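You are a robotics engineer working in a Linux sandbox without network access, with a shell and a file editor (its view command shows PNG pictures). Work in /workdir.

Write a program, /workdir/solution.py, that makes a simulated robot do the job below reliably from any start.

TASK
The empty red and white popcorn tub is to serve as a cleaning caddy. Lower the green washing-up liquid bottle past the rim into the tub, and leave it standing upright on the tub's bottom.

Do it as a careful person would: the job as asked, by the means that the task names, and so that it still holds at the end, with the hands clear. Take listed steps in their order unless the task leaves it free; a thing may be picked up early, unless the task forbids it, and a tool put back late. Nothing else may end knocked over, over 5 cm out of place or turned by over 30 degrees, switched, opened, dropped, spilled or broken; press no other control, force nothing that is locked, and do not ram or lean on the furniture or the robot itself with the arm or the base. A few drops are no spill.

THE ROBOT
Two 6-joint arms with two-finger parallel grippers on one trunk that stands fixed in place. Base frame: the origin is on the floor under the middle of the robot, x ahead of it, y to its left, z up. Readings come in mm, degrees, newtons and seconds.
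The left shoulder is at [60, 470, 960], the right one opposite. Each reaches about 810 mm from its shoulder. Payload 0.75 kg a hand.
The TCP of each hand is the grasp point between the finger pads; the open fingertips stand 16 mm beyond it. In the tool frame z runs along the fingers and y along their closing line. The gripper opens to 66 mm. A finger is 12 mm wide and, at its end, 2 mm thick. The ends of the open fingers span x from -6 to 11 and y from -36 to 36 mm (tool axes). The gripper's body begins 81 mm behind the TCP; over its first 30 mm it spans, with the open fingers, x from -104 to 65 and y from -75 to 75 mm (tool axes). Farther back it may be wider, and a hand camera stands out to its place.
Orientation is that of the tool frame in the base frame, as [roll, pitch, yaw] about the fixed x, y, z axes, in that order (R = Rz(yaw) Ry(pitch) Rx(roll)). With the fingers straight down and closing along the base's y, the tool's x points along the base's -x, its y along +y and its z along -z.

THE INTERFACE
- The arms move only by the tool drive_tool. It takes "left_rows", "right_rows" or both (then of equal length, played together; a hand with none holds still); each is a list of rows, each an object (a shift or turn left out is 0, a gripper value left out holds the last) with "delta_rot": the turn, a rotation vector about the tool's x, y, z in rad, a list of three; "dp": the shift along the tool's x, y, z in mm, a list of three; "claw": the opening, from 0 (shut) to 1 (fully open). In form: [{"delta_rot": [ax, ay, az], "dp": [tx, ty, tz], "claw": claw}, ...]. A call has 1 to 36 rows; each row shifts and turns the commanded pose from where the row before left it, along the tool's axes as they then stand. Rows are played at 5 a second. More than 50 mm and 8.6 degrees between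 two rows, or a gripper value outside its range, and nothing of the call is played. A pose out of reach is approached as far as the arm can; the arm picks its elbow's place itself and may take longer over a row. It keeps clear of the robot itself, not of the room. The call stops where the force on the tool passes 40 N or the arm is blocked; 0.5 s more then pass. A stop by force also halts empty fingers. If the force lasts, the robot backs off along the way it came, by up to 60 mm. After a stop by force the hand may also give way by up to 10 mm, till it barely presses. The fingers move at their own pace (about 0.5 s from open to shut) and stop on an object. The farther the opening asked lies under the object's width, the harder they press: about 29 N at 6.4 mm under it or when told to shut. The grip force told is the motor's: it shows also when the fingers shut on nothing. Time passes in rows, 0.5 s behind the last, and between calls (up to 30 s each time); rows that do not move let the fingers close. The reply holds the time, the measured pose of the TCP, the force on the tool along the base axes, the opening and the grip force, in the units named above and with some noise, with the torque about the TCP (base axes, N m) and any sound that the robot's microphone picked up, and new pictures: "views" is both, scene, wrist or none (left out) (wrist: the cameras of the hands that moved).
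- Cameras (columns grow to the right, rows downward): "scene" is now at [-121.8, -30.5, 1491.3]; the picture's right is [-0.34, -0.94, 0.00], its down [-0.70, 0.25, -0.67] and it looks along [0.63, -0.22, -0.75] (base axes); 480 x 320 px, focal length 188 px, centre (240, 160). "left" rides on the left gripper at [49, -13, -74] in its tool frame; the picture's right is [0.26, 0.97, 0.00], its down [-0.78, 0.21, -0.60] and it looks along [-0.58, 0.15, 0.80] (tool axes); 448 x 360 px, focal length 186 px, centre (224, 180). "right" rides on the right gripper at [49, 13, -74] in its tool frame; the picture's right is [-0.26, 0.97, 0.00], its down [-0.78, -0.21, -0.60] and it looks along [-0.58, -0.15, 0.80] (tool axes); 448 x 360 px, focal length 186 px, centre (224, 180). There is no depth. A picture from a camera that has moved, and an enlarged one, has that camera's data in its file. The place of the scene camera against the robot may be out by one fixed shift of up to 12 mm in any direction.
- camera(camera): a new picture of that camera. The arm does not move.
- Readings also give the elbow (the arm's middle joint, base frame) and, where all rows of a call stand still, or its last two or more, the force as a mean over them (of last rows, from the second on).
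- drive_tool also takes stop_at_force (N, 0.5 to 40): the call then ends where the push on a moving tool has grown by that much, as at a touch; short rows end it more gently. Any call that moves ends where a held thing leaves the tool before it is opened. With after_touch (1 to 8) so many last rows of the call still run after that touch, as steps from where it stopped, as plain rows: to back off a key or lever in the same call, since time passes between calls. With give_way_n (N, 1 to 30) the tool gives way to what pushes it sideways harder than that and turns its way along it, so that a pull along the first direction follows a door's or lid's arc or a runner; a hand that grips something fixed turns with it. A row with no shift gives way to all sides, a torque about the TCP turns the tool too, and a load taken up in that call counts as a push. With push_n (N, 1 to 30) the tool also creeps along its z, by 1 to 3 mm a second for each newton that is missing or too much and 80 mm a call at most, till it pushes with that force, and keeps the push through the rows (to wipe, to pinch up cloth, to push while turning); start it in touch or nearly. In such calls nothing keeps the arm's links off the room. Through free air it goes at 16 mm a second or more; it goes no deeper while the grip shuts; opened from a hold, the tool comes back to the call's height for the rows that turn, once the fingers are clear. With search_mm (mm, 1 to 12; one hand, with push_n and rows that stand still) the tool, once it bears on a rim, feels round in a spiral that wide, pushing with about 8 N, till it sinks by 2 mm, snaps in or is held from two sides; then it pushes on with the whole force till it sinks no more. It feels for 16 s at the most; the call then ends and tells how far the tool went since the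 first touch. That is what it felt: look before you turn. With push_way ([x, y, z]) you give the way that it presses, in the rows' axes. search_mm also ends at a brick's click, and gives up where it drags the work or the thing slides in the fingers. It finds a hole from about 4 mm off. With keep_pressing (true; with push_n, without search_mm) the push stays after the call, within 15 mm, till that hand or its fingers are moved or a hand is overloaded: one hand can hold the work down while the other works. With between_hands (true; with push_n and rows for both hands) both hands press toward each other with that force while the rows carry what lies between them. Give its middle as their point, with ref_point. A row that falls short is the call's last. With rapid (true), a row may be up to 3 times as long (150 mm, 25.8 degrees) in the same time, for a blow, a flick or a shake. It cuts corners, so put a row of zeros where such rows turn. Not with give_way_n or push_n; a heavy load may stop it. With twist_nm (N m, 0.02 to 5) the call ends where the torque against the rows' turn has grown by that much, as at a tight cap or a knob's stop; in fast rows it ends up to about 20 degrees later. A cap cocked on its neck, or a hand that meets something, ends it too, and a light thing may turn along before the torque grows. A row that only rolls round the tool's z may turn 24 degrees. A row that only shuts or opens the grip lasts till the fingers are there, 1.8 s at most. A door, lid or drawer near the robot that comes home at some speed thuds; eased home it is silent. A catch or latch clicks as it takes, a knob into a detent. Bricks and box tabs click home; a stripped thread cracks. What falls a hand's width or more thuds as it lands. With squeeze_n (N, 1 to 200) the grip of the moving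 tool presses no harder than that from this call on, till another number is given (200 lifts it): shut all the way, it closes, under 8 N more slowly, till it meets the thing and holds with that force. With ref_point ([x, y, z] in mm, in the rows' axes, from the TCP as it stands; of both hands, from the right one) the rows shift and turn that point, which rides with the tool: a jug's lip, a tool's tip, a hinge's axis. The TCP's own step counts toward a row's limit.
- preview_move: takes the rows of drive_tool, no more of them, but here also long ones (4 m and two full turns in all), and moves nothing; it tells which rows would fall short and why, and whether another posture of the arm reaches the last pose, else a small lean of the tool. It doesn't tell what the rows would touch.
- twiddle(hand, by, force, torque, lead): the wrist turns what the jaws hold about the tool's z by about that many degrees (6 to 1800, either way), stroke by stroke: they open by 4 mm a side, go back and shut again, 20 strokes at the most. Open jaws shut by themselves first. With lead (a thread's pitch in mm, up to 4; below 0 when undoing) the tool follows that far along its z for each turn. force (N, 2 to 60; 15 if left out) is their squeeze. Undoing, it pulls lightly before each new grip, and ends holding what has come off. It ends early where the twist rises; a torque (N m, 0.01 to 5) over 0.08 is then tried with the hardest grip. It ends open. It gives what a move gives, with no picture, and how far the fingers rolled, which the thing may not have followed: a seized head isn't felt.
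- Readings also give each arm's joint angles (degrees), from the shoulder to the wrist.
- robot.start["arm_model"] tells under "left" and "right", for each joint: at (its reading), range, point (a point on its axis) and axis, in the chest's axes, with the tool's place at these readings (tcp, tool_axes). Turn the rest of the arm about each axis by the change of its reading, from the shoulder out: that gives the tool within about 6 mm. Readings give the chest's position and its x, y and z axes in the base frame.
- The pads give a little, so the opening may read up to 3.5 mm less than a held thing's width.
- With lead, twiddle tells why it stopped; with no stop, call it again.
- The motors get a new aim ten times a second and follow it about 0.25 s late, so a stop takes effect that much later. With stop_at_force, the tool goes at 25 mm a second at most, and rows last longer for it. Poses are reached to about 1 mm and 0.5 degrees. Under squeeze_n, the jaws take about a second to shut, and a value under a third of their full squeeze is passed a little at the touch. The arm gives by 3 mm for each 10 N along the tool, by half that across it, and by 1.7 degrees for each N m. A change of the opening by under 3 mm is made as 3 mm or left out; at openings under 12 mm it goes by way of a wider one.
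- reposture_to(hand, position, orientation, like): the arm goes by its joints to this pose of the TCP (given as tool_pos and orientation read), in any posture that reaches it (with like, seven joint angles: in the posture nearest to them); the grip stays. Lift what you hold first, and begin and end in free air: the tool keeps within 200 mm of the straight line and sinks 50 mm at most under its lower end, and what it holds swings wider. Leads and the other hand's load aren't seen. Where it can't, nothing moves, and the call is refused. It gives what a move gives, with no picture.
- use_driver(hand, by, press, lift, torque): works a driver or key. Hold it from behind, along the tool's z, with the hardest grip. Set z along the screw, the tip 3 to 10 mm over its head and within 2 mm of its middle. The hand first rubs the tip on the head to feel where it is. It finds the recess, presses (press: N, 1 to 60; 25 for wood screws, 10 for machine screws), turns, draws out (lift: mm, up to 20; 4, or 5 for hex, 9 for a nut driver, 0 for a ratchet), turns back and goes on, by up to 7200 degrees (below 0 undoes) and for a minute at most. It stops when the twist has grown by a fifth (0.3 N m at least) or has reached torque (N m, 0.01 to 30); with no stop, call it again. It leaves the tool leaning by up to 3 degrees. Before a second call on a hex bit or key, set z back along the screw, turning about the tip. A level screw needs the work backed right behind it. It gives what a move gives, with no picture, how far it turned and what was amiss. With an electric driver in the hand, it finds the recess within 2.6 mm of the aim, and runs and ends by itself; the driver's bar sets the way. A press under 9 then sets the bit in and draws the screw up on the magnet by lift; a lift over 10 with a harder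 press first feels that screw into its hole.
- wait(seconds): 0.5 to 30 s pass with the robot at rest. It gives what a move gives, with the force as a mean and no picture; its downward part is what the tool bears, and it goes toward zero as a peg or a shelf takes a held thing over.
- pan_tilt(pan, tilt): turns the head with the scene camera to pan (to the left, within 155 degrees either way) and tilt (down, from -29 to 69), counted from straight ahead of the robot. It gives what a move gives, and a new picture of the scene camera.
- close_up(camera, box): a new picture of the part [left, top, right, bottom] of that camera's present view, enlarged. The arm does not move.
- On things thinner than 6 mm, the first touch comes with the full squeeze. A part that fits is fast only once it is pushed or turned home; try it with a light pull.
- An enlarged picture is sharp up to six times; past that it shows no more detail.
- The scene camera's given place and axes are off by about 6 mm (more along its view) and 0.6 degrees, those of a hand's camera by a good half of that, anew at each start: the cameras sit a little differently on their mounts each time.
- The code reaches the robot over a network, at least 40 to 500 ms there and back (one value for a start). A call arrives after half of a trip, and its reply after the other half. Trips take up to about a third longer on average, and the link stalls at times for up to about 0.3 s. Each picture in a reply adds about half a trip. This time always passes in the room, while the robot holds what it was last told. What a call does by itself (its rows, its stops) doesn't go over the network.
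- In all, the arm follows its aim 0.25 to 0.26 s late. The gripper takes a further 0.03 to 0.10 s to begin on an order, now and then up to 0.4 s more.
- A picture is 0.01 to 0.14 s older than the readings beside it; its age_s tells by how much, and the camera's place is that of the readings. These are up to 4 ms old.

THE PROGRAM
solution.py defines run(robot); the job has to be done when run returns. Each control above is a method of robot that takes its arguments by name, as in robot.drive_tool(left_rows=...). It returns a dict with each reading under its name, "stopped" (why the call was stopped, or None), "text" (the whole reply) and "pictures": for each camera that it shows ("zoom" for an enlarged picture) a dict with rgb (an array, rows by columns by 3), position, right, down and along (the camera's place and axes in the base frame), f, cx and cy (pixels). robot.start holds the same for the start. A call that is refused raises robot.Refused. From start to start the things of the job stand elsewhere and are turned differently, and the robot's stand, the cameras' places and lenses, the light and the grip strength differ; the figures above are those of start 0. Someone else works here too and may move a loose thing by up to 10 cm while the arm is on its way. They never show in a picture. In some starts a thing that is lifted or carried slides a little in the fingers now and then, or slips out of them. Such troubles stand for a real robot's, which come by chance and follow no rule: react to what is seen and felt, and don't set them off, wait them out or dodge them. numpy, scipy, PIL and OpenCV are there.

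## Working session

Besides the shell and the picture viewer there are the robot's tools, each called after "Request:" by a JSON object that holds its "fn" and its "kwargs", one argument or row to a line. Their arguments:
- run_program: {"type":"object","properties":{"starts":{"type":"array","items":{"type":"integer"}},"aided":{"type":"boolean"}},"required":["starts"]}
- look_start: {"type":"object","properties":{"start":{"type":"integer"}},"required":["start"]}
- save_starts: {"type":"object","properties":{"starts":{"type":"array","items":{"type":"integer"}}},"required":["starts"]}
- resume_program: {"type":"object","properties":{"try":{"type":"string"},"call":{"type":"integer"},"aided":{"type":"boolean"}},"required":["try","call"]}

Start 0 reads:
time_s: 0.0
left_tool_pos: [346.9, 54.6, 972.4]
left_orientation: [179.3, -0.6, 179.7]
left_contact_force: [-1.0, 0.5, 0.2]
left_torque: [-0.01, -0.01, 0.01]
left_finger_gap: 65.9
left_grip_force: 0.0
left_joint angles: [55.3, 31.7, 0.0, 60.6, 0.1, 88.6, 55.0]
left_elbow: [177.9, 299.1, 1183.9]
right_tool_pos: [373.6, -374.6, 980.0]
right_orientation: [-179.7, -0.5, -179.9]
right_contact_force: [1.1, 0.7, -0.2]
right_torque: [-0.02, 0.04, -0.01]
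right_finger_gap: 65.9
right_grip_force: 0.0
right_joint angles: [17.0, -3.4, 0.0, 109.5, -0.2, 74.5, 16.9]
right_elbow: [99.8, -458.1, 1262.8]
chest position: [0.0, 0.0, 960.1]
chest axes: [[1.0, -0.0002, 0.0], [0.0002, 1.0, 0.0], [0.0, 0.0, 1.0]]
head pan, tilt: [-19.7, 48.2]
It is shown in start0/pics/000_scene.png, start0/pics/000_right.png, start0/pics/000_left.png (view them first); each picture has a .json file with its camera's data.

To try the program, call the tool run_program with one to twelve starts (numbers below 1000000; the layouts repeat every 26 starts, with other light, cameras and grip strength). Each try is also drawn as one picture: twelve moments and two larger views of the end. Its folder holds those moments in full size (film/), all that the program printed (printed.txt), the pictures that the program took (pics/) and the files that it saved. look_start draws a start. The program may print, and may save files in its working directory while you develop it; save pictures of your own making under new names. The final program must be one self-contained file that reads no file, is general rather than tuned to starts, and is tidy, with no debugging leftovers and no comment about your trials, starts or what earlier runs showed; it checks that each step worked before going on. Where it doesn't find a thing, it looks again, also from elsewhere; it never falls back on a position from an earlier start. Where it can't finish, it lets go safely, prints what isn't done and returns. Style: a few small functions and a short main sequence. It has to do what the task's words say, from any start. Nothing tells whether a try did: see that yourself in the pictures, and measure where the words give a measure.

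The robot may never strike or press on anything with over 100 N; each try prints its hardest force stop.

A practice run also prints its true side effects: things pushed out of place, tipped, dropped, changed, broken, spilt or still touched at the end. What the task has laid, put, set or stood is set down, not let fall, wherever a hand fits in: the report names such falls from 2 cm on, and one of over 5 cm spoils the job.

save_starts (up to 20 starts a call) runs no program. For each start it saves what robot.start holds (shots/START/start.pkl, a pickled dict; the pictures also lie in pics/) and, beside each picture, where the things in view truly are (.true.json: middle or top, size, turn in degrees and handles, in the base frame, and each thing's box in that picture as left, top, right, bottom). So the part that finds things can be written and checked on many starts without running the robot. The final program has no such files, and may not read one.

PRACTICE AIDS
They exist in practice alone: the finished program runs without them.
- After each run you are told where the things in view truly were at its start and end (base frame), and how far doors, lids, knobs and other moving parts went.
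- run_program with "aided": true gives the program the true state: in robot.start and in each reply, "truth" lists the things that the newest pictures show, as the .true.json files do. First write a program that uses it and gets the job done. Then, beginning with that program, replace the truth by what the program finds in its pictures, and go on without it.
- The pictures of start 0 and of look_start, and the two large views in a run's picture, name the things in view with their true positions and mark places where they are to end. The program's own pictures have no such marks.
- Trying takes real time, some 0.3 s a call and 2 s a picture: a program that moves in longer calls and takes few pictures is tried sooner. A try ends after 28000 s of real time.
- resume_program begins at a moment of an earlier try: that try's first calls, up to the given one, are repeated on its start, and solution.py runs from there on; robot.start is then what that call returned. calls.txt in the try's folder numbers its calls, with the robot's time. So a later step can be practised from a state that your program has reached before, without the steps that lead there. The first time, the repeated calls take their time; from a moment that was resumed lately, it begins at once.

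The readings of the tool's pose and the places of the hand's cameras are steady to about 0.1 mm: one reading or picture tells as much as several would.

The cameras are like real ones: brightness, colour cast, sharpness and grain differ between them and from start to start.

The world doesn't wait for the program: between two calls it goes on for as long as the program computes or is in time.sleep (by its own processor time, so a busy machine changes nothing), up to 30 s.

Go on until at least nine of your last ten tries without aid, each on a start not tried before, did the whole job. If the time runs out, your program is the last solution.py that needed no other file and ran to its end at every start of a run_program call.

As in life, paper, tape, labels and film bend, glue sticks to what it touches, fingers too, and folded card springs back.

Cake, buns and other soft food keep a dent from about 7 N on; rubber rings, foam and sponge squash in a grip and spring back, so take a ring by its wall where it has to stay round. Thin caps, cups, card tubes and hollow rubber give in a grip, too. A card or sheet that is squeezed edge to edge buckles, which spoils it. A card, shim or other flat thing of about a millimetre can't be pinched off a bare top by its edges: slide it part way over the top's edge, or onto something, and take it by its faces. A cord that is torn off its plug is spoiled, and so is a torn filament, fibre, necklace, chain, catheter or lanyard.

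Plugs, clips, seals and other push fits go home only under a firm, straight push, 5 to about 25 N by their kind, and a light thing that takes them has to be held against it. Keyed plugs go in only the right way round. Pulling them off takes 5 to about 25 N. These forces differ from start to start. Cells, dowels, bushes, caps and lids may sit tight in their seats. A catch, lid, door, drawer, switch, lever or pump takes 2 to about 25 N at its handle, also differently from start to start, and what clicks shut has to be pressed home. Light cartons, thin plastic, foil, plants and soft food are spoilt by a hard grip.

```bash
cd /workdir; ls -laR . | head -50; cat start0/pics/*.json
```

```text
.:
total 16
drwxr-xr-x  4 agent agent 4096 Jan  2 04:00 .
drwxr-xr-x 22 root  root  4096 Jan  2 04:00 ..
drwxr-xr-x  2 agent agent 4096 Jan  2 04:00 pics
drwxr-xr-x  3 agent agent 4096 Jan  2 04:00 start0

./pics:
total 8
drwxr-xr-x 2 agent agent 4096 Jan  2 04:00 .
drwxr-xr-x 4 agent agent 4096 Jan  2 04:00 ..

./start0:
total 12
drwxr-xr-x 3 agent agent 4096 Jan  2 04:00 .
drwxr-xr-x 4 agent agent 4096 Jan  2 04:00 ..
drwxr-xr-x 2 agent agent 4096 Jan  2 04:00 pics

./start0/pics:
total 716
drwxr-xr-x 2 agent agent   4096 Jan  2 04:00 .
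drwxr-xr-x 3 agent agent   4096 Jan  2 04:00 ..
-rw-r--r-- 1 agent agent    193 Jan  1  1970 000_left.json
-rw-r--r-- 1 agent agent 248149 Jan  1  1970 000_left.png
-rw-r--r-- 1 agent agent    198 Jan  1  1970 000_right.json
-rw-r--r-- 1 agent agent 233953 Jan  1  1970 000_right.png
-rw-r--r-- 1 agent agent    198 Jan  1  1970 000_scene.json
-rw-r--r-- 1 agent agent 224527 Jan  1  1970 000_scene.png
{"position": [298.2, 41.9, 1046.9], "right": [-0.2496, 0.9683, 0.0133], "down": [0.783, 0.1938, 0.5911], "along": [0.5698, 0.158, -0.8065], "f": 185.8, "cx": 224.0, "cy": 180.0, "age_s": 0.028}{"position": [325.1, -360.5, 1054.3], "right": [0.2554, 0.9668, -0.0084], "down": [0.7816, -0.2014, 0.5905], "along": [0.5691, -0.1574, -0.807], "f": 185.8, "cx": 224.0, "cy": 180.0, "age_s": 0.042}{"position": [-121.8, -30.5, 1491.3], "right": [-0.3374, -0.9414, 0.0], "down": [-0.7019, 0.2515, -0.6664], "along": [0.6273, -0.2248, -0.7456], "f": 187.8, "cx": 240.0, "cy": 160.0, "age_s": 0.037}
```

View /workdir/start0/pics/000_scene.png

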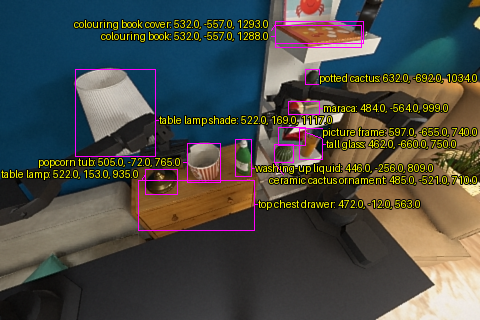

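View /workdir/start0/pics/000_right.png

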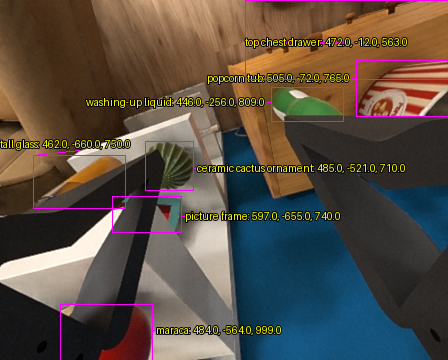

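View /workdir/start0/pics/000_left.png

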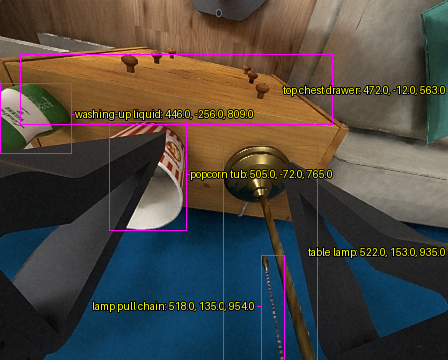

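Request:
{"fn": "save_starts", "kwargs": {
  "starts": [0,1,2,3,4,5,6,7,8,9,10,11,12]
}}

```text
shots/0: start.pkl, pics/000_scene.true.json, pics/000_right.true.json, pics/000_left.true.json
shots/1: start.pkl, pics/000_scene.true.json, pics/000_right.true.json, pics/000_left.true.json
shots/2: start.pkl, pics/000_scene.true.json, pics/000_right.true.json, pics/000_left.true.json
shots/3: start.pkl, pics/000_scene.true.json, pics/000_right.true.json, pics/000_left.true.json
shots/4: start.pkl, pics/000_scene.true.json, pics/000_right.true.json, pics/000_left.true.json
shots/5: start.pkl, pics/000_scene.true.json, pics/000_right.true.json, pics/000_left.true.json
shots/6: start.pkl, pics/000_scene.true.json, pics/000_right.true.json, pics/000_left.true.json
shots/7: start.pkl, pics/000_scene.true.json, pics/000_right.true.json, pics/000_left.true.json
shots/8: start.pkl, pics/000_scene.true.json, pics/000_right.true.json, pics/000_left.true.json
start 9: the simulator could not run this start; take another
shots/10: start.pkl, pics/000_scene.true.json, pics/000_right.true.json, pics/000_left.true.json
start 11: the simulator could not run this start; take another
shots/12: start.pkl, pics/000_scene.true.json, pics/000_right.true.json, pics/000_left.true.json
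```

Request:
{"fn": "look_start", "kwargs": {
  "start": 1
}}

```text
time_s: 0.0
left_tool_pos: [284.3, 55.7, 943.4]
left_orientation: [179.3, -0.3, 179.9]
left_contact_force: [0.7, -0.5, 0.3]
left_torque: [-0.01, 0.02, -0.04]
left_finger_gap: 66.0
left_grip_force: 0.2
left_joint angles: [61.6, 25.0, 0.0, 77.3, 0.0, 78.5, 61.5]
left_elbow: [145.9, 311.0, 1207.2]
right_tool_pos: [441.1, -355.8, 1023.6]
right_orientation: [-179.8, -0.7, -179.9]
right_contact_force: [0.2, 0.5, -0.2]
right_torque: [-0.03, -0.07, -0.02]
right_finger_gap: 66.0
right_grip_force: 0.0
right_joint angles: [16.7, 8.2, 0.0, 86.7, 0.0, 85.9, 16.5]
right_elbow: [157.1, -441.1, 1249.1]
chest position: [-0.0, 0.1, 960.1]
chest axes: [[1.0, -0.0002, 0.0], [0.0002, 1.0, 0.0], [0.0, 0.0, 1.0]]
head pan, tilt: [-11.4, 37.2]
pictures: runs/002_start1/pics/000_scene.png, runs/002_start1/pics/000_right.png, runs/002_start1/pics/000_left.png
```

```bash
cd /workdir; ls shots shots/0 shots/0/pics; cat shots/0/pics/000_scene.true.json; python3 -c "
import pickle
d=pickle.load(open('shots/0/start.pkl','rb'))
for k,v in d.items():
    if k!='pictures': print(k, repr(v)[:3000])
print({k:(type(v)) for k,v in d['pictures']['scene'].items()})
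"; nproc; python3 -c "import cv2,scipy,numpy;print(cv2.__version__,scipy.__version__,numpy.__version__)"
```

```text
shots:
0
1
10
12
2
3
4
5
6
7
8

shots/0:
pics
start.pkl

shots/0/pics:
000_left.json
000_left.png
000_left.true.json
000_right.json
000_right.png
000_right.true.json
000_scene.json
000_scene.png
000_scene.true.json
{"time_s": 0.0, "things": [{"name": "washing-up liquid", "centre": [446.0, -256.0, 809.0], "size": [78.0, 50.0, 225.0], "yaw": -140.0, "tilt": 0, "foot_top_z": [697.0, 922.0], "box": [235, 139, 251, 176]}, {"name": "maraca", "centre": [484.0, -564.0, 999.0], "size": [201.0, 70.0, 67.0], "yaw": -81.0, "tilt": 10, "foot_top_z": [949.0, 1049.0], "box": [288, 101, 319, 114]}, {"name": "lamp pull chain", "centre": [518.0, 135.0, 954.0], "handles": [[518.0, 135.0, 910.0]], "moves": "slides", "axis": [0.0, 0.0, -1.0], "now": -0.0, "shut_open": [0.0, 20.0]}, {"name": "table lamp shade", "centre": [522.0, 169.0, 1117.0], "moves": "turns", "axis": [0.0, -0.01, 1.0], "pivot": [522.0, 171.0, 1024.0], "now": -0.0, "shut_open": [0.0, 360.0], "box": [75, 69, 155, 156]}, {"name": "table lamp", "centre": [522.0, 153.0, 935.0], "size": [152.0, 152.0, 475.0], "yaw": -90.0, "tilt": 0, "foot_top_z": [697.0, 1172.0], "box": [145, 169, 177, 194]}, {"name": "popcorn tub", "centre": [505.0, -72.0, 765.0], "size": [160.0, 156.0, 135.0], "yaw": -175.0, "tilt": 0, "foot_top_z": [697.0, 832.0], "box": [187, 143, 220, 182]}, {"name": "ceramic cactus ornament", "centre": [485.0, -521.0, 710.0], "size": [100.0, 100.0, 86.0], "yaw": -90.0, "tilt": 0, "foot_top_z": [667.0, 753.0], "box": [274, 144, 293, 162]}, {"name": "tall glass", "centre": [462.0, -660.0, 750.0], "size": [89.0, 87.0, 166.0], "yaw": -90.0, "tilt": 0, "foot_top_z": [667.0, 833.0], "box": [299, 128, 322, 159]},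 {"name": "colouring book", "centre": [532.0, -557.0, 1288.0], "size": [215.0, 225.0, 9.0], "yaw": -90.0, "tilt": 0, "foot_top_z": [1283.0, 1292.0], "box": [275, 25, 361, 47]}, {"name": "colouring book cover", "centre": [532.0, -557.0, 1293.0], "handles": [[532.0, -665.0, 1293.0]], "moves": "turns", "axis": [-1.0, 0.0, 0.0], "pivot": [532.0, -450.0, 1293.0], "now": -0.0, "shut_open": [0.0, 175.0], "box": [275, 21, 363, 43]}, {"name": "potted cactus", "centre": [632.0, -692.0, 1034.0], "size": [62.0, 62.0, 118.0], "yaw": -90.0, "tilt": 0, "foot_top_z": [975.0, 1093.0], "box": [305, 69, 319, 84]}, {"name": "picture frame", "centre": [597.0, -655.0, 740.0], "size": [190.0, 81.0, 147.0], "yaw": -114.0, "tilt": 0, "foot_top_z": [667.0, 814.0], "box": [278, 127, 305, 145]}, {"name": "top chest drawer", "centre": [472.0, -12.0, 563.0], "handles": [[366.0, -156.0, 575.0], [366.0, 138.0, 575.0]], "moves": "slides", "axis": [-1.0, 0.0, 0.0], "now": 0.0, "shut_open": [0.0, 190.0], "box": [138, 180, 254, 230]}]}stopped None
text 'time_s: 0.0\nleft_tool_pos: [346.9, 54.6, 972.4]\nleft_orientation: [179.3, -0.6, 179.7]\nleft_contact_force: [-1.0, 0.5, 0.2]\nleft_torque: [-0.01, -0.01, 0.01]\nleft_finger_gap: 65.9\nleft_grip_force: 0.0\nleft_joint angles: [55.3, 31.7, 0.0, 60.6, 0.1, 88.6, 55.0]\nleft_elbow: [177.9, 299.1, 1183.9]\nright_tool_pos: [373.6, -374.6, 980.0]\nright_orientation: [-179.7, -0.5, -179.9]\nright_contact_force: [1.1, 0.7, -0.2]\nright_torque: [-0.02, 0.04, -0.01]\nright_finger_gap: 65.9\nright_grip_force: 0.0\nright_joint angles: [17.0, -3.4, 0.0, 109.5, -0.2, 74.5, 16.9]\nright_elbow: [99.8, -458.1, 1262.8]\nchest position: [0.0, 0.0, 960.1]\nchest axes: [[1.0, -0.0002, 0.0], [0.0002, 1.0, 0.0], [0.0, 0.0, 1.0]]\nhead pan, tilt: [-19.7, 48.2]'
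time_s 0.0
left_tool_pos [346.9, 54.6, 972.4]
left_orientation [179.3, -0.6, 179.7]
left_contact_force [-1.0, 0.5, 0.2]
left_torque [-0.01, -0.01, 0.01]
left_finger_gap 65.9
left_grip_force 0.0
left_joint angles [55.3, 31.7, 0.0, 60.6, 0.1, 88.6, 55.0]
left_elbow [177.9, 299.1, 1183.9]
right_tool_pos [373.6, -374.6, 980.0]
right_orientation [-179.7, -0.5, -179.9]
right_contact_force [1.1, 0.7, -0.2]
right_torque [-0.02, 0.04, -0.01]
right_finger_gap 65.9
right_grip_force 0.0
right_joint angles [17.0, -3.4, 0.0, 109.5, -0.2, 74.5, 16.9]
right_elbow [99.8, -458.1, 1262.8]
chest position [0.0, 0.0, 960.1]
chest axes [[1.0, -0.0002, 0.0], [0.0002, 1.0, 0.0], [0.0, 0.0, 1.0]]
head pan, tilt [-19.7, 48.2]
arm_model {'left': {'at': [55.34, 31.66, 0.0, 60.61, 0.11, 88.61, 54.97], 'range': [[-175.0, 175.0], [-104.0, 70.0], [0.0, 0.0], [2.0, 178.0], [-175.0, 175.0], [-105.0, 126.0], [-175.0, 175.0]], 'point': [[60.0, 470.0, -48.1], [60.0, 470.0, 0.0], [60.0, 470.0, 0.0], [178.4, 298.8, 224.1], [292.1, 134.4, 216.2], [348.9, 52.2, 212.2], [347.8, 53.4, 107.5]], 'axis': [[0.0, 0.0, -1.0], [0.8225, 0.5688, 0.0], [0.0, 0.0, 0.0], [0.8225, 0.5688, 0.0], [-0.5683, 0.8219, 0.0396], [0.8224, 0.5688, -0.002], [0.0103, -0.0114, 0.9999]], 'slides': [False, False, False, False, False, False, False], 'tcp': [346.9, 54.5, 12.5], 'tool_axes': [[-0.9999, 0.0055, 0.0096], [0.0056, 0.9999, 0.0114], [-0.0095, 0.0114, -0.9999]]}, 'right': {'at': [17.03, -3.36, 0.0, 109.47, -0.16, 74.54, 16.95], 'range': [[-175.0, 175.0], [-104.0, 70.0], [0.0, 0.0], [2.0, 178.0], [-175.0, 175.0], [-105.0, 126.0], [-175.0, 175.0]], 'point': [[60.0, -470.0, -48.0], [60.0, -470.0, 0.0], [60.0, -470.0, 0.0], [100.1, -457.7, 303.0], [283.8, -401.5, 247.5], [375.6, -373.3, 219.7], [374.6, -373.9, 115.0]], 'axis': [[0.0, 0.0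, 1.0], [-0.2929, 0.9561, 0.0], [0.0, 0.0, 0.0], [-0.2929, 0.9561, 0.0], [0.9186, 0.2814, -0.2775], [-0.2936, 0.9559, -0.0027], [-0.0101, -0.0059, -0.9999]], 'slides': [False, False, False, False, False, False, False], 'tcp': [373.7, -374.5, 20.0], 'tool_axes': [[-1.0, -0.0014, 0.0093], [-0.0014, 1.0, -0.0059], [-0.0093, -0.0059, -0.9999]]}}
{'position': <class 'numpy.ndarray'>, 'right': <class 'numpy.ndarray'>, 'down': <class 'numpy.ndarray'>, 'along': <class 'numpy.ndarray'>, 'f': <class 'float'>, 'cx': <class 'float'>, 'cy': <class 'float'>, 'age_s': <class 'float'>, 'rgb': <class 'numpy.ndarray'>}
2
4.12.0 1.16.1 2.3.5
```

View /workdir/runs/002_start1/pics/000_scene.png

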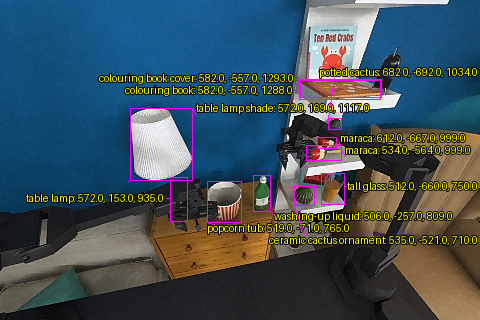

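```bash
cd /workdir; cat > ov.py <<'E'
import pickle,json,glob,numpy as np,cv2
ims=[]
for s in sorted(int(p.split('/')[1]) for p in glob.glob('shots/*/start.pkl')):
    d=pickle.load(open(f'shots/{s}/start.pkl','rb'))
    T={}
    for c in ['scene','left','right']:
        for t in json.load(open(f'shots/{s}/pics/000_{c}.true.json'))['things']: T.setdefault(t['name'],t)
    print(s,d['left_tool_pos'],d['right_tool_pos'],d['head pan, tilt'],d['pictures']['scene']['position'],d['pictures']['scene']['f'],d['pictures']['left']['f'],d['chest position'])
    for n in ['washing-up liquid','popcorn tub','table lamp','table lamp shade','maraca','top chest drawer']:
        if n in T: print('   ',n,T[n].get('centre'),T[n].get('size'),T[n].get('yaw'),T[n].get('foot_top_z'))
    print('   ',[n for n in T])
    ims.append(d['pictures']['scene']['rgb'])
while len(ims)%3: ims.append(ims[0]*0)
M=np.vstack([np.hstack(ims[i:i+3]) for i in range(0,len(ims),3)])
cv2.imwrite('pics/ov.png',M[...,::-1])
E
python3 ov.py
```

```text
0 [346.9, 54.6, 972.4] [373.6, -374.6, 980.0] [-19.7, 48.2] [-121.8  -30.5 1491.3] 187.8 185.8 [0.0, 0.0, 960.1]
    washing-up liquid [446.0, -256.0, 809.0] [78.0, 50.0, 225.0] -140.0 [697.0, 922.0]
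    popcorn tub [505.0, -72.0, 765.0] [160.0, 156.0, 135.0] -175.0 [697.0, 832.0]
    table lamp [522.0, 153.0, 935.0] [152.0, 152.0, 475.0] -90.0 [697.0, 1172.0]
    table lamp shade [522.0, 169.0, 1117.0] None None None
    maraca [484.0, -564.0, 999.0] [201.0, 70.0, 67.0] -81.0 [949.0, 1049.0]
    top chest drawer [472.0, -12.0, 563.0] None None None
    ['washing-up liquid', 'maraca', 'lamp pull chain', 'table lamp shade', 'table lamp', 'popcorn tub', 'ceramic cactus ornament', 'tall glass', 'colouring book', 'colouring book cover', 'potted cactus', 'picture frame', 'top chest drawer']
1 [284.3, 55.7, 943.4] [441.1, -355.8, 1023.6] [-11.4, 37.2] [-107.9  -19.9 1509.7] 188.2 185.8 [-0.0, 0.1, 960.1]
    washing-up liquid [506.0, -257.0, 809.0] [78.0, 50.0, 225.0] -83.0 [697.0, 922.0]
    popcorn tub [519.0, -71.0, 765.0] [160.0, 156.0, 135.0] 72.0 [697.0, 832.0]
    table lamp [572.0, 153.0, 935.0] [152.0, 152.0, 475.0] -90.0 [697.0, 1172.0]
    table lamp shade [572.0, 169.0, 1117.0] None None None
    maraca [534.0, -564.0, 999.0] [201.0, 70.0, 67.0] -81.0 [949.0, 1049.0]
    ['washing-up liquid', 'maraca', 'lamp pull chain', 'popcorn tub', 'table lamp', 'table lamp shade', 'colouring book', 'colouring book cover', 'ceramic cactus ornament', 'potted cactus', 'tall glass']
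2 [346.3, 76.9, 1023.2] [360.6, -210.9, 1042.7] [-22.6, 45.4] [-120.6  -36.  1495.7] 238.6 185.8 [-0.1, -0.1, 959.9]
    washing-up liquid [552.0, -138.0, 809.0] [78.0, 50.0, 225.0] 172.0 [697.0, 922.0]
    popcorn tub [550.0, 34.0, 765.0] [160.0, 156.0, 135.0] -97.0 [697.0, 832.0]
    table lamp [622.0, 253.0, 935.0] [152.0, 152.0, 475.0] -90.0 [697.0, 1172.0]
    table lamp shade [622.0, 269.0, 1117.0] None None None
    maraca [584.0, -464.0, 999.0] [201.0, 70.0, 67.0] -81.0 [949.0, 1049.0]
    ['washing-up liquid', 'maraca', 'lamp pull chain', 'popcorn tub', 'table lamp shade', 'table lamp', 'colouring book', 'colouring book cover']
3 [345.0, 81.0, 1016.2] [382.1, -242.8, 959.5] [0.8, 48.2] [-1.1640e+02  1.2000e+00  1.4912e+03] 213.8 185.8 [0.1, 0.0, 960.1]
    washing-up liquid [568.0, -143.0, 809.0] [78.0, 50.0, 225.0] -85.0 [697.0, 922.0]
    popcorn tub [528.0, 50.0, 765.0] [160.0, 156.0, 135.0] 5.0 [697.0, 832.0]
    table lamp [572.0, 253.0, 935.0] [152.0, 152.0, 475.0] -90.0 [697.0, 1172.0]
    table lamp shade [572.0, 270.0, 1117.0] None None None
    maraca [534.0, -464.0, 999.0] [201.0, 70.0, 67.0] -81.0 [949.0, 1049.0]
    ['washing-up liquid', 'maraca', 'lamp pull chain', 'table lamp shade', 'popcorn tub', 'ceramic cactus ornament', 'table lamp', 'drinking straw', 'tall glass', 'colouring book', 'colouring book cover']
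4 [344.8, 78.5, 968.6] [439.2, -273.9, 970.1] [-24.0, 46.4] [-122.6  -37.6 1494.1] 221.0 185.8 [-0.2, -0.1, 960.0]
    washing-up liquid [511.0, -129.0, 809.0] [78.0, 50.0, 225.0] 179.0 [697.0, 922.0]
    popcorn tub [523.0, 35.0, 765.0] [160.0, 156.0, 135.0] -66.0 [697.0, 832.0]
    table lamp [572.0, 253.0, 935.0] [152.0, 152.0, 475.0] -90.0 [697.0, 1172.0]
    table lamp shade [572.0, 269.0, 1117.0] None None None
    maraca [534.0, -464.0, 999.0] [201.0, 70.0, 67.0] -81.0 [949.0, 1049.0]
    top chest drawer [522.0, 88.0, 563.0] None None None
    ['washing-up liquid', 'maraca', 'lamp pull chain', 'popcorn tub', 'ceramic cactus ornament', 'table lamp shade', 'table lamp', 'tall glass', 'colouring book', 'colouring book cover', 'potted cactus', 'picture frame', 'top chest drawer']
5 [391.3, 146.8, 957.4] [359.1, -214.7, 1031.5] [-22.1, 37.4] [-113.6  -38.  1509.4] 198.2 185.8 [0.0, -0.0, 959.9]
    washing-up liquid [485.0, -173.0, 809.0] [78.0, 50.0, 225.0] 31.0 [697.0, 922.0]
    popcorn tub [535.0, 47.0, 765.0] [160.0, 156.0, 135.0] -156.0 [697.0, 832.0]
    table lamp [572.0, 253.0, 935.0] [152.0, 152.0, 475.0] -90.0 [697.0, 1172.0]
    table lamp shade [572.0, 270.0, 1117.0] None None None
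    maraca [534.0, -464.0, 999.0] [201.0, 70.0, 67.0] -81.0 [949.0, 1049.0]
    top chest drawer [522.0, 88.0, 563.0] None None None
    ['washing-up liquid', 'lamp pull chain', 'table lamp', 'table lamp shade', 'maraca', 'popcorn tub', 'colouring book', 'top chest drawer', 'colouring book cover', 'ceramic cactus ornament']
6 [347.3, 66.0, 968.1] [363.6, -272.1, 1021.7] [1.6, 58.2] [-128.9    2.2 1476.5] 183.5 185.8 [-0.0, -0.1, 960.0]
    washing-up liquid [551.0, -204.0, 809.0] [78.0, 50.0, 225.0] 177.0 [697.0, 922.0]
    popcorn tub [563.0, 2.0, 765.0] [160.0, 156.0, 135.0] -88.0 [697.0, 832.0]
    table lamp [622.0, 203.0, 935.0] [152.0, 152.0, 475.0] -90.0 [697.0, 1172.0]
    table lamp shade [622.0, 219.0, 1117.0] None None None
    maraca [584.0, -514.0, 999.0] [201.0, 70.0, 67.0] -81.0 [949.0, 1049.0]
    ['washing-up liquid', 'maraca', 'lamp pull chain', 'popcorn tub', 'table lamp shade', 'table lamp', 'ceramic cactus ornament']
7 [336.6, 109.1, 1012.9] [394.6, -238.8, 999.6] [-26.6, 48.0] [-125.8  -40.7 1491.6] 219.7 185.8 [0.0, -0.1, 960.1]
    washing-up liquid [419.0, -141.0, 809.0] [78.0, 50.0, 225.0] -2.0 [697.0, 922.0]
    popcorn tub None [93.0, 93.0] 4.0 None
    table lamp [522.0, 203.0, 935.0] [152.0, 152.0, 475.0] -90.0 [697.0, 1172.0]
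    table lamp shade [522.0, 220.0, 1117.0] None None None
    maraca [484.0, -514.0, 999.0] [201.0, 70.0, 67.0] -81.0 [949.0, 1049.0]
    ['washing-up liquid', 'popcorn tub', 'lamp pull chain', 'table lamp shade', 'maraca', 'table lamp', 'ceramic cactus ornament', 'colouring book', 'colouring book cover']
8 [349.6, 57.4, 1018.6] [359.2, -214.7, 1027.8] [8.0, 46.8] [-115.9   12.7 1493.5] 246.4 185.8 [0.1, -0.1, 960.0]
    washing-up liquid [564.0, -203.0, 809.0] [78.0, 50.0, 225.0] -116.0 [697.0, 922.0]
    popcorn tub None [93.0, 93.0] -66.0 None
    table lamp [572.0, 203.0, 935.0] [152.0, 152.0, 475.0] -90.0 [697.0, 1172.0]
    table lamp shade [572.0, 220.0, 1117.0] None None None
    maraca [534.0, -514.0, 999.0] [201.0, 70.0, 67.0] -81.0 [949.0, 1049.0]
    ['washing-up liquid', 'popcorn tub', 'lamp pull chain', 'table lamp shade', 'maraca', 'table lamp', 'ceramic cactus ornament', 'colouring book']
10 [335.9, 112.0, 999.5] [351.4, -226.4, 982.5] [7.6, 42.3] [-111.2   12.8 1500.9] 244.3 185.8 [0.1, -0.0, 959.9]
    washing-up liquid [552.0, -190.0, 809.0] [78.0, 50.0, 225.0] -26.0 [697.0, 922.0]
    popcorn tub [520.0, 6.0, 765.0] [160.0, 156.0, 135.0] 172.0 [697.0, 832.0]
    table lamp [572.0, 203.0, 935.0] [152.0, 152.0, 475.0] -90.0 [697.0, 1172.0]
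    table lamp shade [572.0, 219.0, 1117.0] None None None
    maraca [612.0, -617.0, 999.0] [201.0, 70.0, 67.0] -88.0 [948.0, 1049.0]
    ['washing-up liquid', 'lamp pull chain', 'table lamp shade', 'table lamp', 'popcorn tub', 'ceramic cactus ornament', 'maraca']
12 [399.4, 123.7, 959.5] [361.3, -210.5, 1025.9] [-14.2, 45.7] [-116.6  -22.8 1495.2] 215.2 185.8 [0.1, -0.3, 959.9]
    washing-up liquid [578.0, -175.0, 810.0] [78.0, 50.0, 225.0] -106.0 [696.0, 925.0]
    popcorn tub [540.0, 10.0, 765.0] [160.0, 156.0, 135.0] 4.0 [697.0, 832.0]
    table lamp [572.0, 253.0, 935.0] [152.0, 152.0, 475.0] -90.0 [697.0, 1172.0]
    table lamp shade [572.0, 269.0, 1117.0] None None None
    maraca [534.0, -464.0, 999.0] [201.0, 70.0, 67.0] -81.0 [949.0, 1049.0]
    top chest drawer [522.0, 88.0, 563.0] None None None
    ['washing-up liquid', 'lamp pull chain', 'maraca', 'table lamp', 'table lamp shade', 'popcorn tub', 'top chest drawer', 'ceramic cactus ornament', 'colouring book', 'colouring book cover']
```

View /workdir/pics/ov.png

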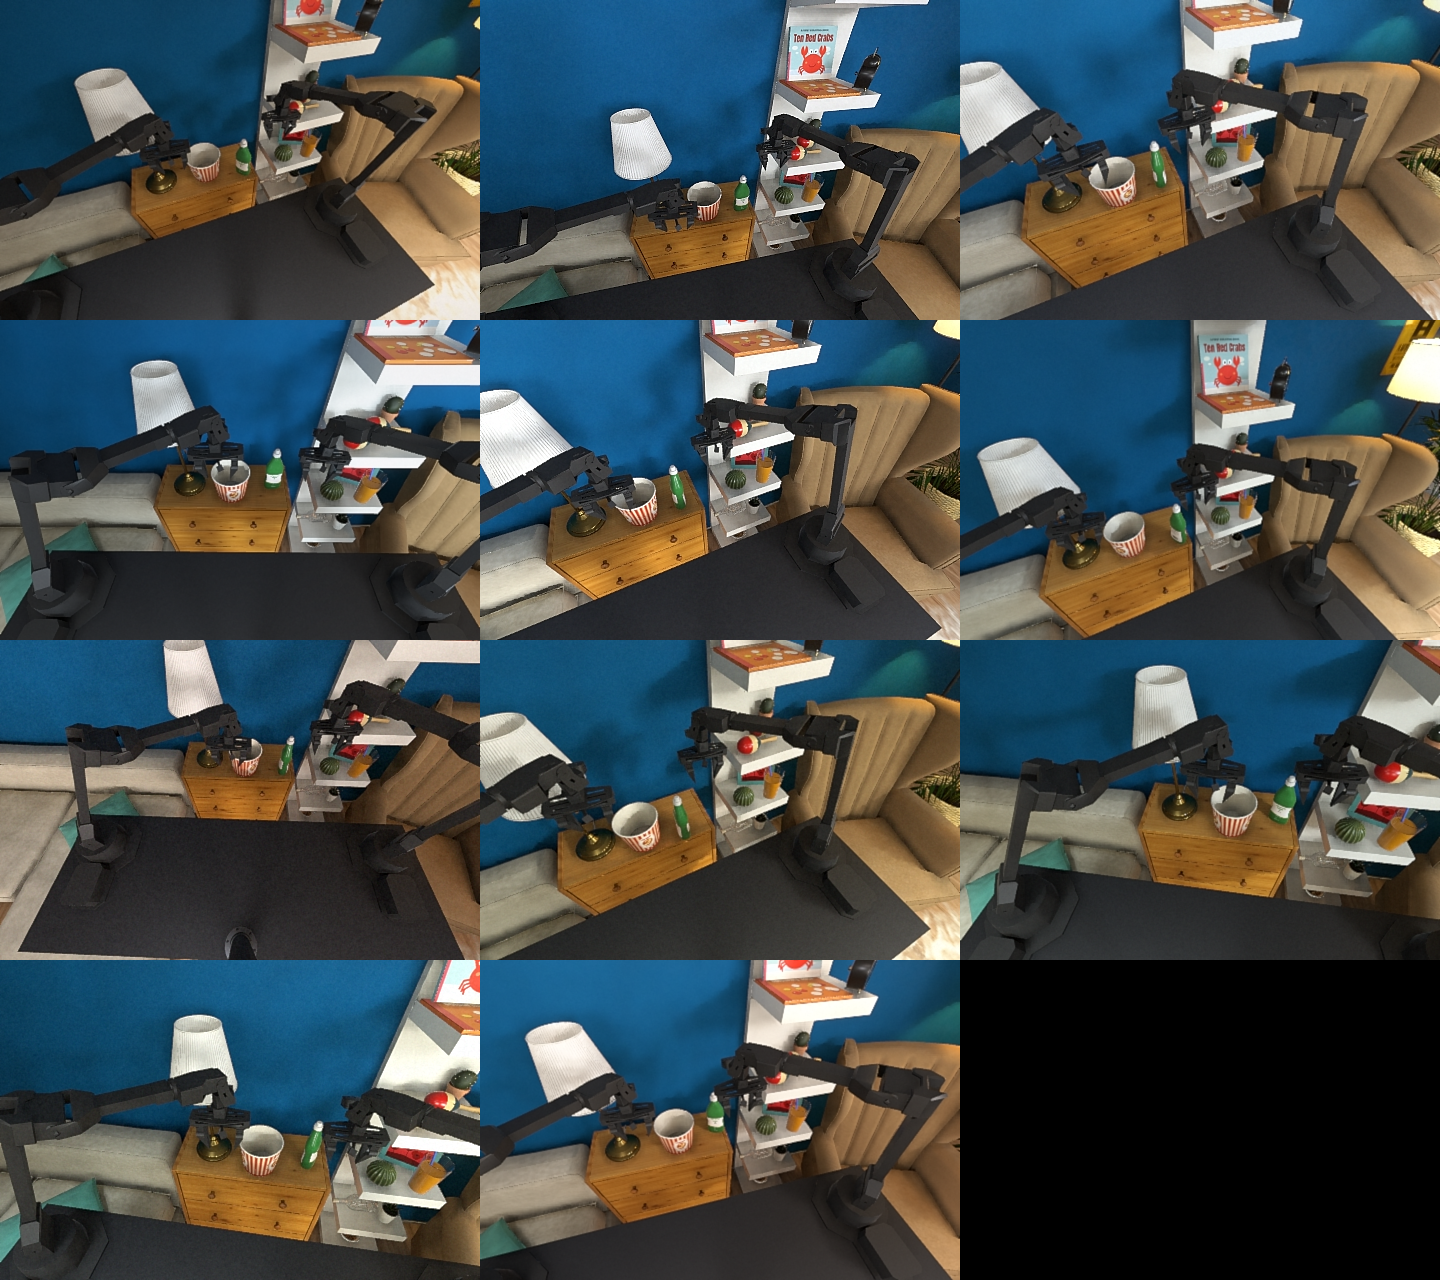

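```bash
cd /workdir; python3 - <<'E'
import json
for s in (7,8,12):
  for c in ['scene','left','right']:
    for t in json.load(open(f'shots/{s}/pics/000_{c}.true.json'))['things']:
        if t['name'] in('popcorn tub','washing-up liquid'): print(s,c,t)
E
cat > solution.py <<'E'
import numpy as np, pickle
def run(robot):
    T={t['name']:t for t in robot.start['truth']} if isinstance(robot.start['truth'],list) else robot.start['truth']
    print(robot.start['truth'])
    r=robot.pan_tilt(pan=-10,tilt=45)
    print(r['text']); print(r.get('truth'))
    p=r['pictures']['scene']
    T={t['name']:t for t in r['truth']}
    for n in ['washing-up liquid','popcorn tub']:
        b=T[n]['box']; cx=(b[0]+b[2])/2; cy=(b[1]+b[3])/2
        z=robot.close_up(camera='scene',box=[int(cx-40),int(cy-30),int(cx+40),int(cy+30)])
        print(z['text'], {k:(v if k!='rgb' else v.shape) for k,v in z['pictures']['zoom'].items()})
    z=robot.close_up(camera='scene',box=[140,60,340,220])
    print(z['text'], {k:(v if k!='rgb' else v.shape) for k,v in z['pictures']['zoom'].items()})
    print(robot.preview_move(right_rows=[{'dp':[-100,0,0]}])['text'])
E
```

```text
7 scene {'name': 'washing-up liquid', 'centre': [419.0, -141.0, 809.0], 'size': [78.0, 50.0, 225.0], 'yaw': -2.0, 'tilt': 0, 'foot_top_z': [697.0, 922.0], 'box': [193, 156, 211, 200]}
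7 scene {'name': 'popcorn tub', 'top': [467.0, 19.0, 703.0], 'size': [93.0, 93.0], 'yaw': 4.0}
7 scene {'name': 'popcorn tub', 'centre': [467.0, 19.0, 765.0], 'size': [160.0, 156.0, 135.0], 'yaw': 4.0, 'tilt': 0, 'foot_top_z': [697.0, 832.0], 'box': [132, 162, 180, 212]}
7 left {'name': 'washing-up liquid', 'centre': [419.0, -141.0, 809.0], 'size': [78.0, 50.0, 225.0], 'yaw': -2.0, 'tilt': 0, 'foot_top_z': [697.0, 922.0], 'box': [0, 54, 98, 137]}
7 left {'name': 'popcorn tub', 'top': [467.0, 19.0, 703.0], 'size': [93.0, 93.0], 'yaw': 4.0}
7 left {'name': 'popcorn tub', 'centre': [467.0, 19.0, 765.0], 'size': [160.0, 156.0, 135.0], 'yaw': 4.0, 'tilt': 0, 'foot_top_z': [697.0, 832.0], 'box': [99, 86, 208, 192]}
7 right {'name': 'washing-up liquid', 'centre': [419.0, -141.0, 809.0], 'size': [78.0, 50.0, 225.0], 'yaw': -2.0, 'tilt': 0, 'foot_top_z': [697.0, 922.0], 'box': [260, 65, 350, 127]}
7 right {'name': 'popcorn tub', 'top': [467.0, 19.0, 703.0], 'size': [93.0, 93.0], 'yaw': 4.0}
7 right {'name': 'popcorn tub', 'centre': [467.0, 19.0, 765.0], 'size': [160.0, 156.0, 135.0], 'yaw': 4.0, 'tilt': 0, 'foot_top_z': [697.0, 832.0], 'box': [327, 21, 448, 134]}
8 scene {'name': 'washing-up liquid', 'centre': [564.0, -203.0, 809.0], 'size': [78.0, 50.0, 225.0], 'yaw': -116.0, 'tilt': 0, 'foot_top_z': [697.0, 922.0], 'box': [308, 136, 336, 185]}
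8 scene {'name': 'popcorn tub', 'top': [513.0, -16.0, 703.0], 'size': [93.0, 93.0], 'yaw': -66.0}
8 scene {'name': 'popcorn tub', 'centre': [513.0, -16.0, 765.0], 'size': [160.0, 156.0, 135.0], 'yaw': -66.0, 'tilt': 0, 'foot_top_z': [697.0, 832.0], 'box': [251, 145, 297, 197]}
8 left {'name': 'washing-up liquid', 'centre': [564.0, -203.0, 809.0], 'size': [78.0, 50.0, 225.0], 'yaw': -116.0, 'tilt': 0, 'foot_top_z': [697.0, 922.0], 'box': [0, 181, 80, 231]}
8 left {'name': 'popcorn tub', 'top': [513.0, -16.0, 703.0], 'size': [93.0, 93.0], 'yaw': -66.0}
8 left {'name': 'popcorn tub', 'centre': [513.0, -16.0, 765.0], 'size': [160.0, 156.0, 135.0], 'yaw': -66.0, 'tilt': 0, 'foot_top_z': [697.0, 832.0], 'box': [127, 110, 209, 209]}
8 right {'name': 'washing-up liquid', 'centre': [564.0, -203.0, 809.0], 'size': [78.0, 50.0, 225.0], 'yaw': -116.0, 'tilt': 0, 'foot_top_z': [697.0, 922.0], 'box': [238, 152, 279, 238]}
8 right {'name': 'popcorn tub', 'top': [513.0, -16.0, 703.0], 'size': [93.0, 93.0], 'yaw': -66.0}
8 right {'name': 'popcorn tub', 'centre': [513.0, -16.0, 765.0], 'size': [160.0, 156.0, 135.0], 'yaw': -66.0, 'tilt': 0, 'foot_top_z': [697.0, 832.0], 'box': [304, 92, 435, 140]}
12 scene {'name': 'washing-up liquid', 'centre': [578.0, -175.0, 810.0], 'size': [78.0, 50.0, 225.0], 'yaw': -106.0, 'tilt': 2, 'foot_top_z': [696.0, 925.0], 'box': [226, 133, 244, 173]}
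12 scene {'name': 'popcorn tub', 'centre': [540.0, 10.0, 765.0], 'size': [160.0, 156.0, 135.0], 'yaw': 4.0, 'tilt': 0, 'foot_top_z': [697.0, 832.0], 'box': [174, 149, 214, 194]}
12 left {'name': 'washing-up liquid', 'centre': [578.0, -175.0, 810.0], 'size': [78.0, 50.0, 225.0], 'yaw': -106.0, 'tilt': 2, 'foot_top_z': [696.0, 925.0], 'box': [0, 127, 58, 156]}
12 left {'name': 'popcorn tub', 'centre': [540.0, 10.0, 765.0], 'size': [160.0, 156.0, 135.0], 'yaw': 4.0, 'tilt': 0, 'foot_top_z': [697.0, 832.0], 'box': [50, 114, 180, 231]}
12 right {'name': 'washing-up liquid', 'centre': [578.0, -175.0, 810.0], 'size': [78.0, 50.0, 225.0], 'yaw': -106.0, 'tilt': 2, 'foot_top_z': [696.0, 925.0], 'box': [234, 152, 277, 240]}
12 right {'name': 'popcorn tub', 'centre': [540.0, 10.0, 765.0], 'size': [160.0, 156.0, 135.0], 'yaw': 4.0, 'tilt': 0, 'foot_top_z': [697.0, 832.0], 'box': [305, 105, 422, 141]}
```

Request:
{"fn": "run_program", "kwargs": {
  "starts": [0],
  "aided": true
}}

```text
start 0: the program crashed; ended at 1 s after 1 calls; force stops 0; side effects: none; picture: runs/003_start0/film.png
truly, at the start (base frame, mm): washing-up liquid middle [446.0, -256.0, 809.0], turned -140.0 degrees; maraca middle [484.0, -564.0, 999.0], turned -81.0 degrees; lamp pull chain middle [518.0, 135.0, 954.0], slid to -0.0 (shut 0.0, open 20.0); table lamp shade middle [522.0, 169.0, 1117.0], turned to -0.0 degrees (shut 0.0, open 360.0); table lamp middle [522.0, 153.0, 935.0], turned -90.0 degrees; popcorn tub middle [505.0, -72.0, 765.0], turned -175.0 degrees; ceramic cactus ornament middle [485.0, -521.0, 710.0], turned -90.0 degrees; tall glass middle [462.0, -660.0, 750.0], turned -90.0 degrees; colouring book middle [532.0, -557.0, 1288.0], turned -90.0 degrees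; colouring book cover middle [532.0, -557.0, 1293.0], turned to -0.0 degrees (shut 0.0, open 175.0); potted cactus middle [632.0, -692.0, 1034.0], turned -90.0 degrees; picture frame middle [597.0, -655.0, 740.0], turned -114.0 degrees; top chest drawer middle [472.0, -12.0, 563.0], slid to 0.0 (shut 0.0, open 190.0)
truly, at the end (base frame, mm): washing-up liquid middle [446.0, -256.0, 809.0], turned -140.0 degrees; maraca middle [484.0, -564.0, 999.0], turned -81.0 degrees; lamp pull chain middle [518.0, 135.0, 954.0], slid to -0.0 (shut 0.0, open 20.0); table lamp shade middle [522.0, 169.0, 1117.0], turned to -0.0 degrees (shut 0.0, open 360.0); table lamp middle [522.0, 153.0, 935.0], turned -90.0 degrees; popcorn tub middle [505.0, -72.0, 765.0], turned -175.0 degrees; ceramic cactus ornament middle [485.0, -521.0, 710.0], turned -90.0 degrees; tall glass middle [462.0, -660.0, 750.0], turned -90.0 degrees; colouring book middle [532.0, -557.0, 1288.0], turned -90.0 degrees; colouring book cover middle [532.0, -557.0, 1293.0], turned to -0.0 degrees (shut 0.0, open 175.0); potted cactus middle [632.0, -692.0, 1034.0], turned -90.0 degrees; picture frame middle [597.0, -655.0, 740.0], turned -114.0 degrees; top chest drawer middle [472.0, -12.0, 563.0], slid to 0.0 (shut 0.0, open 190.0)
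truly, parts that move: lamp pull chain slides from 0 (shut) to 20 (open) mm: -0 at the start, -0 to -0 on the way, -0 at the end; table lamp shade turns from 0 (shut) to 360 (open) degrees: -0 at the start, -0 to -0 on the way, -0 at the end; colouring book cover turns from 0 (shut) to 175 (open) degrees: -0 at the start, -0 to -0 on the way, -0 at the end; top chest drawer slides from 0 (shut) to 190 (open) mm: 0 at the start, 0 to 0 on the way, 0 at the end
5.0]
[{'name': 'washing-up liquid', 'centre': [446.0, -256.0, 809.0], 'size': [78.0, 50.0, 225.0], 'yaw': -140.0, 'tilt': 0, 'foot_top_z': [697.0, 922.0]}, {'name': 'maraca', 'centre': [484.0, -564.0, 999.0], 'size': [201.0, 70.0, 67.0], 'yaw': -81.0, 'tilt': 10, 'foot_top_z': [949.0, 1049.0]}, {'name': 'lamp pull chain', 'centre': [518.0, 135.0, 954.0], 'handles': [[518.0, 135.0, 910.0]], 'moves': 'slides', 'axis': [0.0, 0.0, -1.0], 'now': -0.0, 'shut_open': [0.0, 20.0]}, {'name': 'table lamp shade', 'centre': [522.0, 169.0, 1117.0], 'moves': 'turns', 'axis': [0.0, -0.01, 1.0], 'pivot': [522.0, 171.0, 1024.0], 'now': -0.0, 'shut_open': [0.0, 360.0]}, {'name': 'table lamp', 'centre': [522.0, 153.0, 935.0], 'size': [152.0, 152.0, 475.0], 'yaw': -90.0, 'tilt': 0, 'foot_top_z': [697.0, 1172.0]}, {'name': 'popcorn tub', 'centre': [505.0, -72.0, 765.0], 'size': [160.0, 156.0, 135.0], 'yaw': -175.0, 'tilt': 0, 'foot_top_z': [697.0, 832.0]}, {'name': 'ceramic cactus ornament', 'centre': [485.0, -521.0, 710.0], 'size': [100.0, 100.0, 86.0], 'yaw': -90.0, 'tilt': 0, 'foot_top_z': [667.0, 753.0]}, {'name': 'tall glass', 'centre': [462.0, -660.0, 750.0], 'size': [89.0, 87.0, 166.0], 'yaw': -90.0, 'tilt': 0, 'foot_top_z': [667.0, 833.0]}, {'name': 'colouring book', 'centre': [532.0, -557.0, 1288.0], 'size': [215.0, 225.0, 9.0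], 'yaw': -90.0, 'tilt': 0, 'foot_top_z': [1283.0, 1292.0]}, {'name': 'colouring book cover', 'centre': [532.0, -557.0, 1293.0], 'handles': [[532.0, -665.0, 1293.0]], 'moves': 'turns', 'axis': [-1.0, 0.0, 0.0], 'pivot': [532.0, -450.0, 1293.0], 'now': -0.0, 'shut_open': [0.0, 175.0]}, {'name': 'potted cactus', 'centre': [632.0, -692.0, 1034.0], 'size': [62.0, 62.0, 118.0], 'yaw': -90.0, 'tilt': 0, 'foot_top_z': [975.0, 1093.0]}, {'name': 'picture frame', 'centre': [597.0, -655.0, 740.0], 'size': [190.0, 81.0, 147.0], 'yaw': -114.0, 'tilt': 0, 'foot_top_z': [667.0, 814.0]}, {'name': 'top chest drawer', 'centre': [472.0, -12.0, 563.0], 'handles': [[366.0, -156.0, 575.0], [366.0, 138.0, 575.0]], 'moves': 'slides', 'axis': [-1.0, 0.0, 0.0], 'now': 0.0, 'shut_open': [0.0, 190.0]}]
Traceback (most recent call last):
  File "solution.py", line 10, in run
    b=T[n]['box']; cx=(b[0]+b[2])/2; cy=(b[1]+b[3])/2
      ~~~~^^^^^^^
KeyError: 'box'
```

```bash
cd /workdir; cat > solution.py <<'E'
import numpy as np, pickle
def proj(p,X):
    d=np.array(X)-p['position']; z=d@p['along']
    return p['cx']+p['f']*(d@p['right'])/z, p['cy']+p['f']*(d@p['down'])/z
def run(robot):
    r=robot.pan_tilt(pan=-10,tilt=45)
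    p=r['pictures']['scene']
    T={t['name']:t for t in r['truth'] if 'centre' in t}
    for n in ['washing-up liquid','popcorn tub']:
        cx,cy=proj(p,T[n]['centre'])
        z=robot.close_up(camera='scene',box=[int(cx-40),int(cy-30),int(cx+40),int(cy+30)])
        print({k:(v if k!='rgb' else v.shape) for k,v in z['pictures']['zoom'].items()})
    z=robot.close_up(camera='scene',box=[140,60,340,220])
    print(z['text'], {k:(v if k!='rgb' else v.shape) for k,v in z['pictures']['zoom'].items()})
    print(robot.preview_move(right_rows=[{'dp':[-100,0,0]}]))
    print(robot.preview_move(right_rows=[{'dp':[-600,0,0]}]))
E
```

```text
(no output)
```

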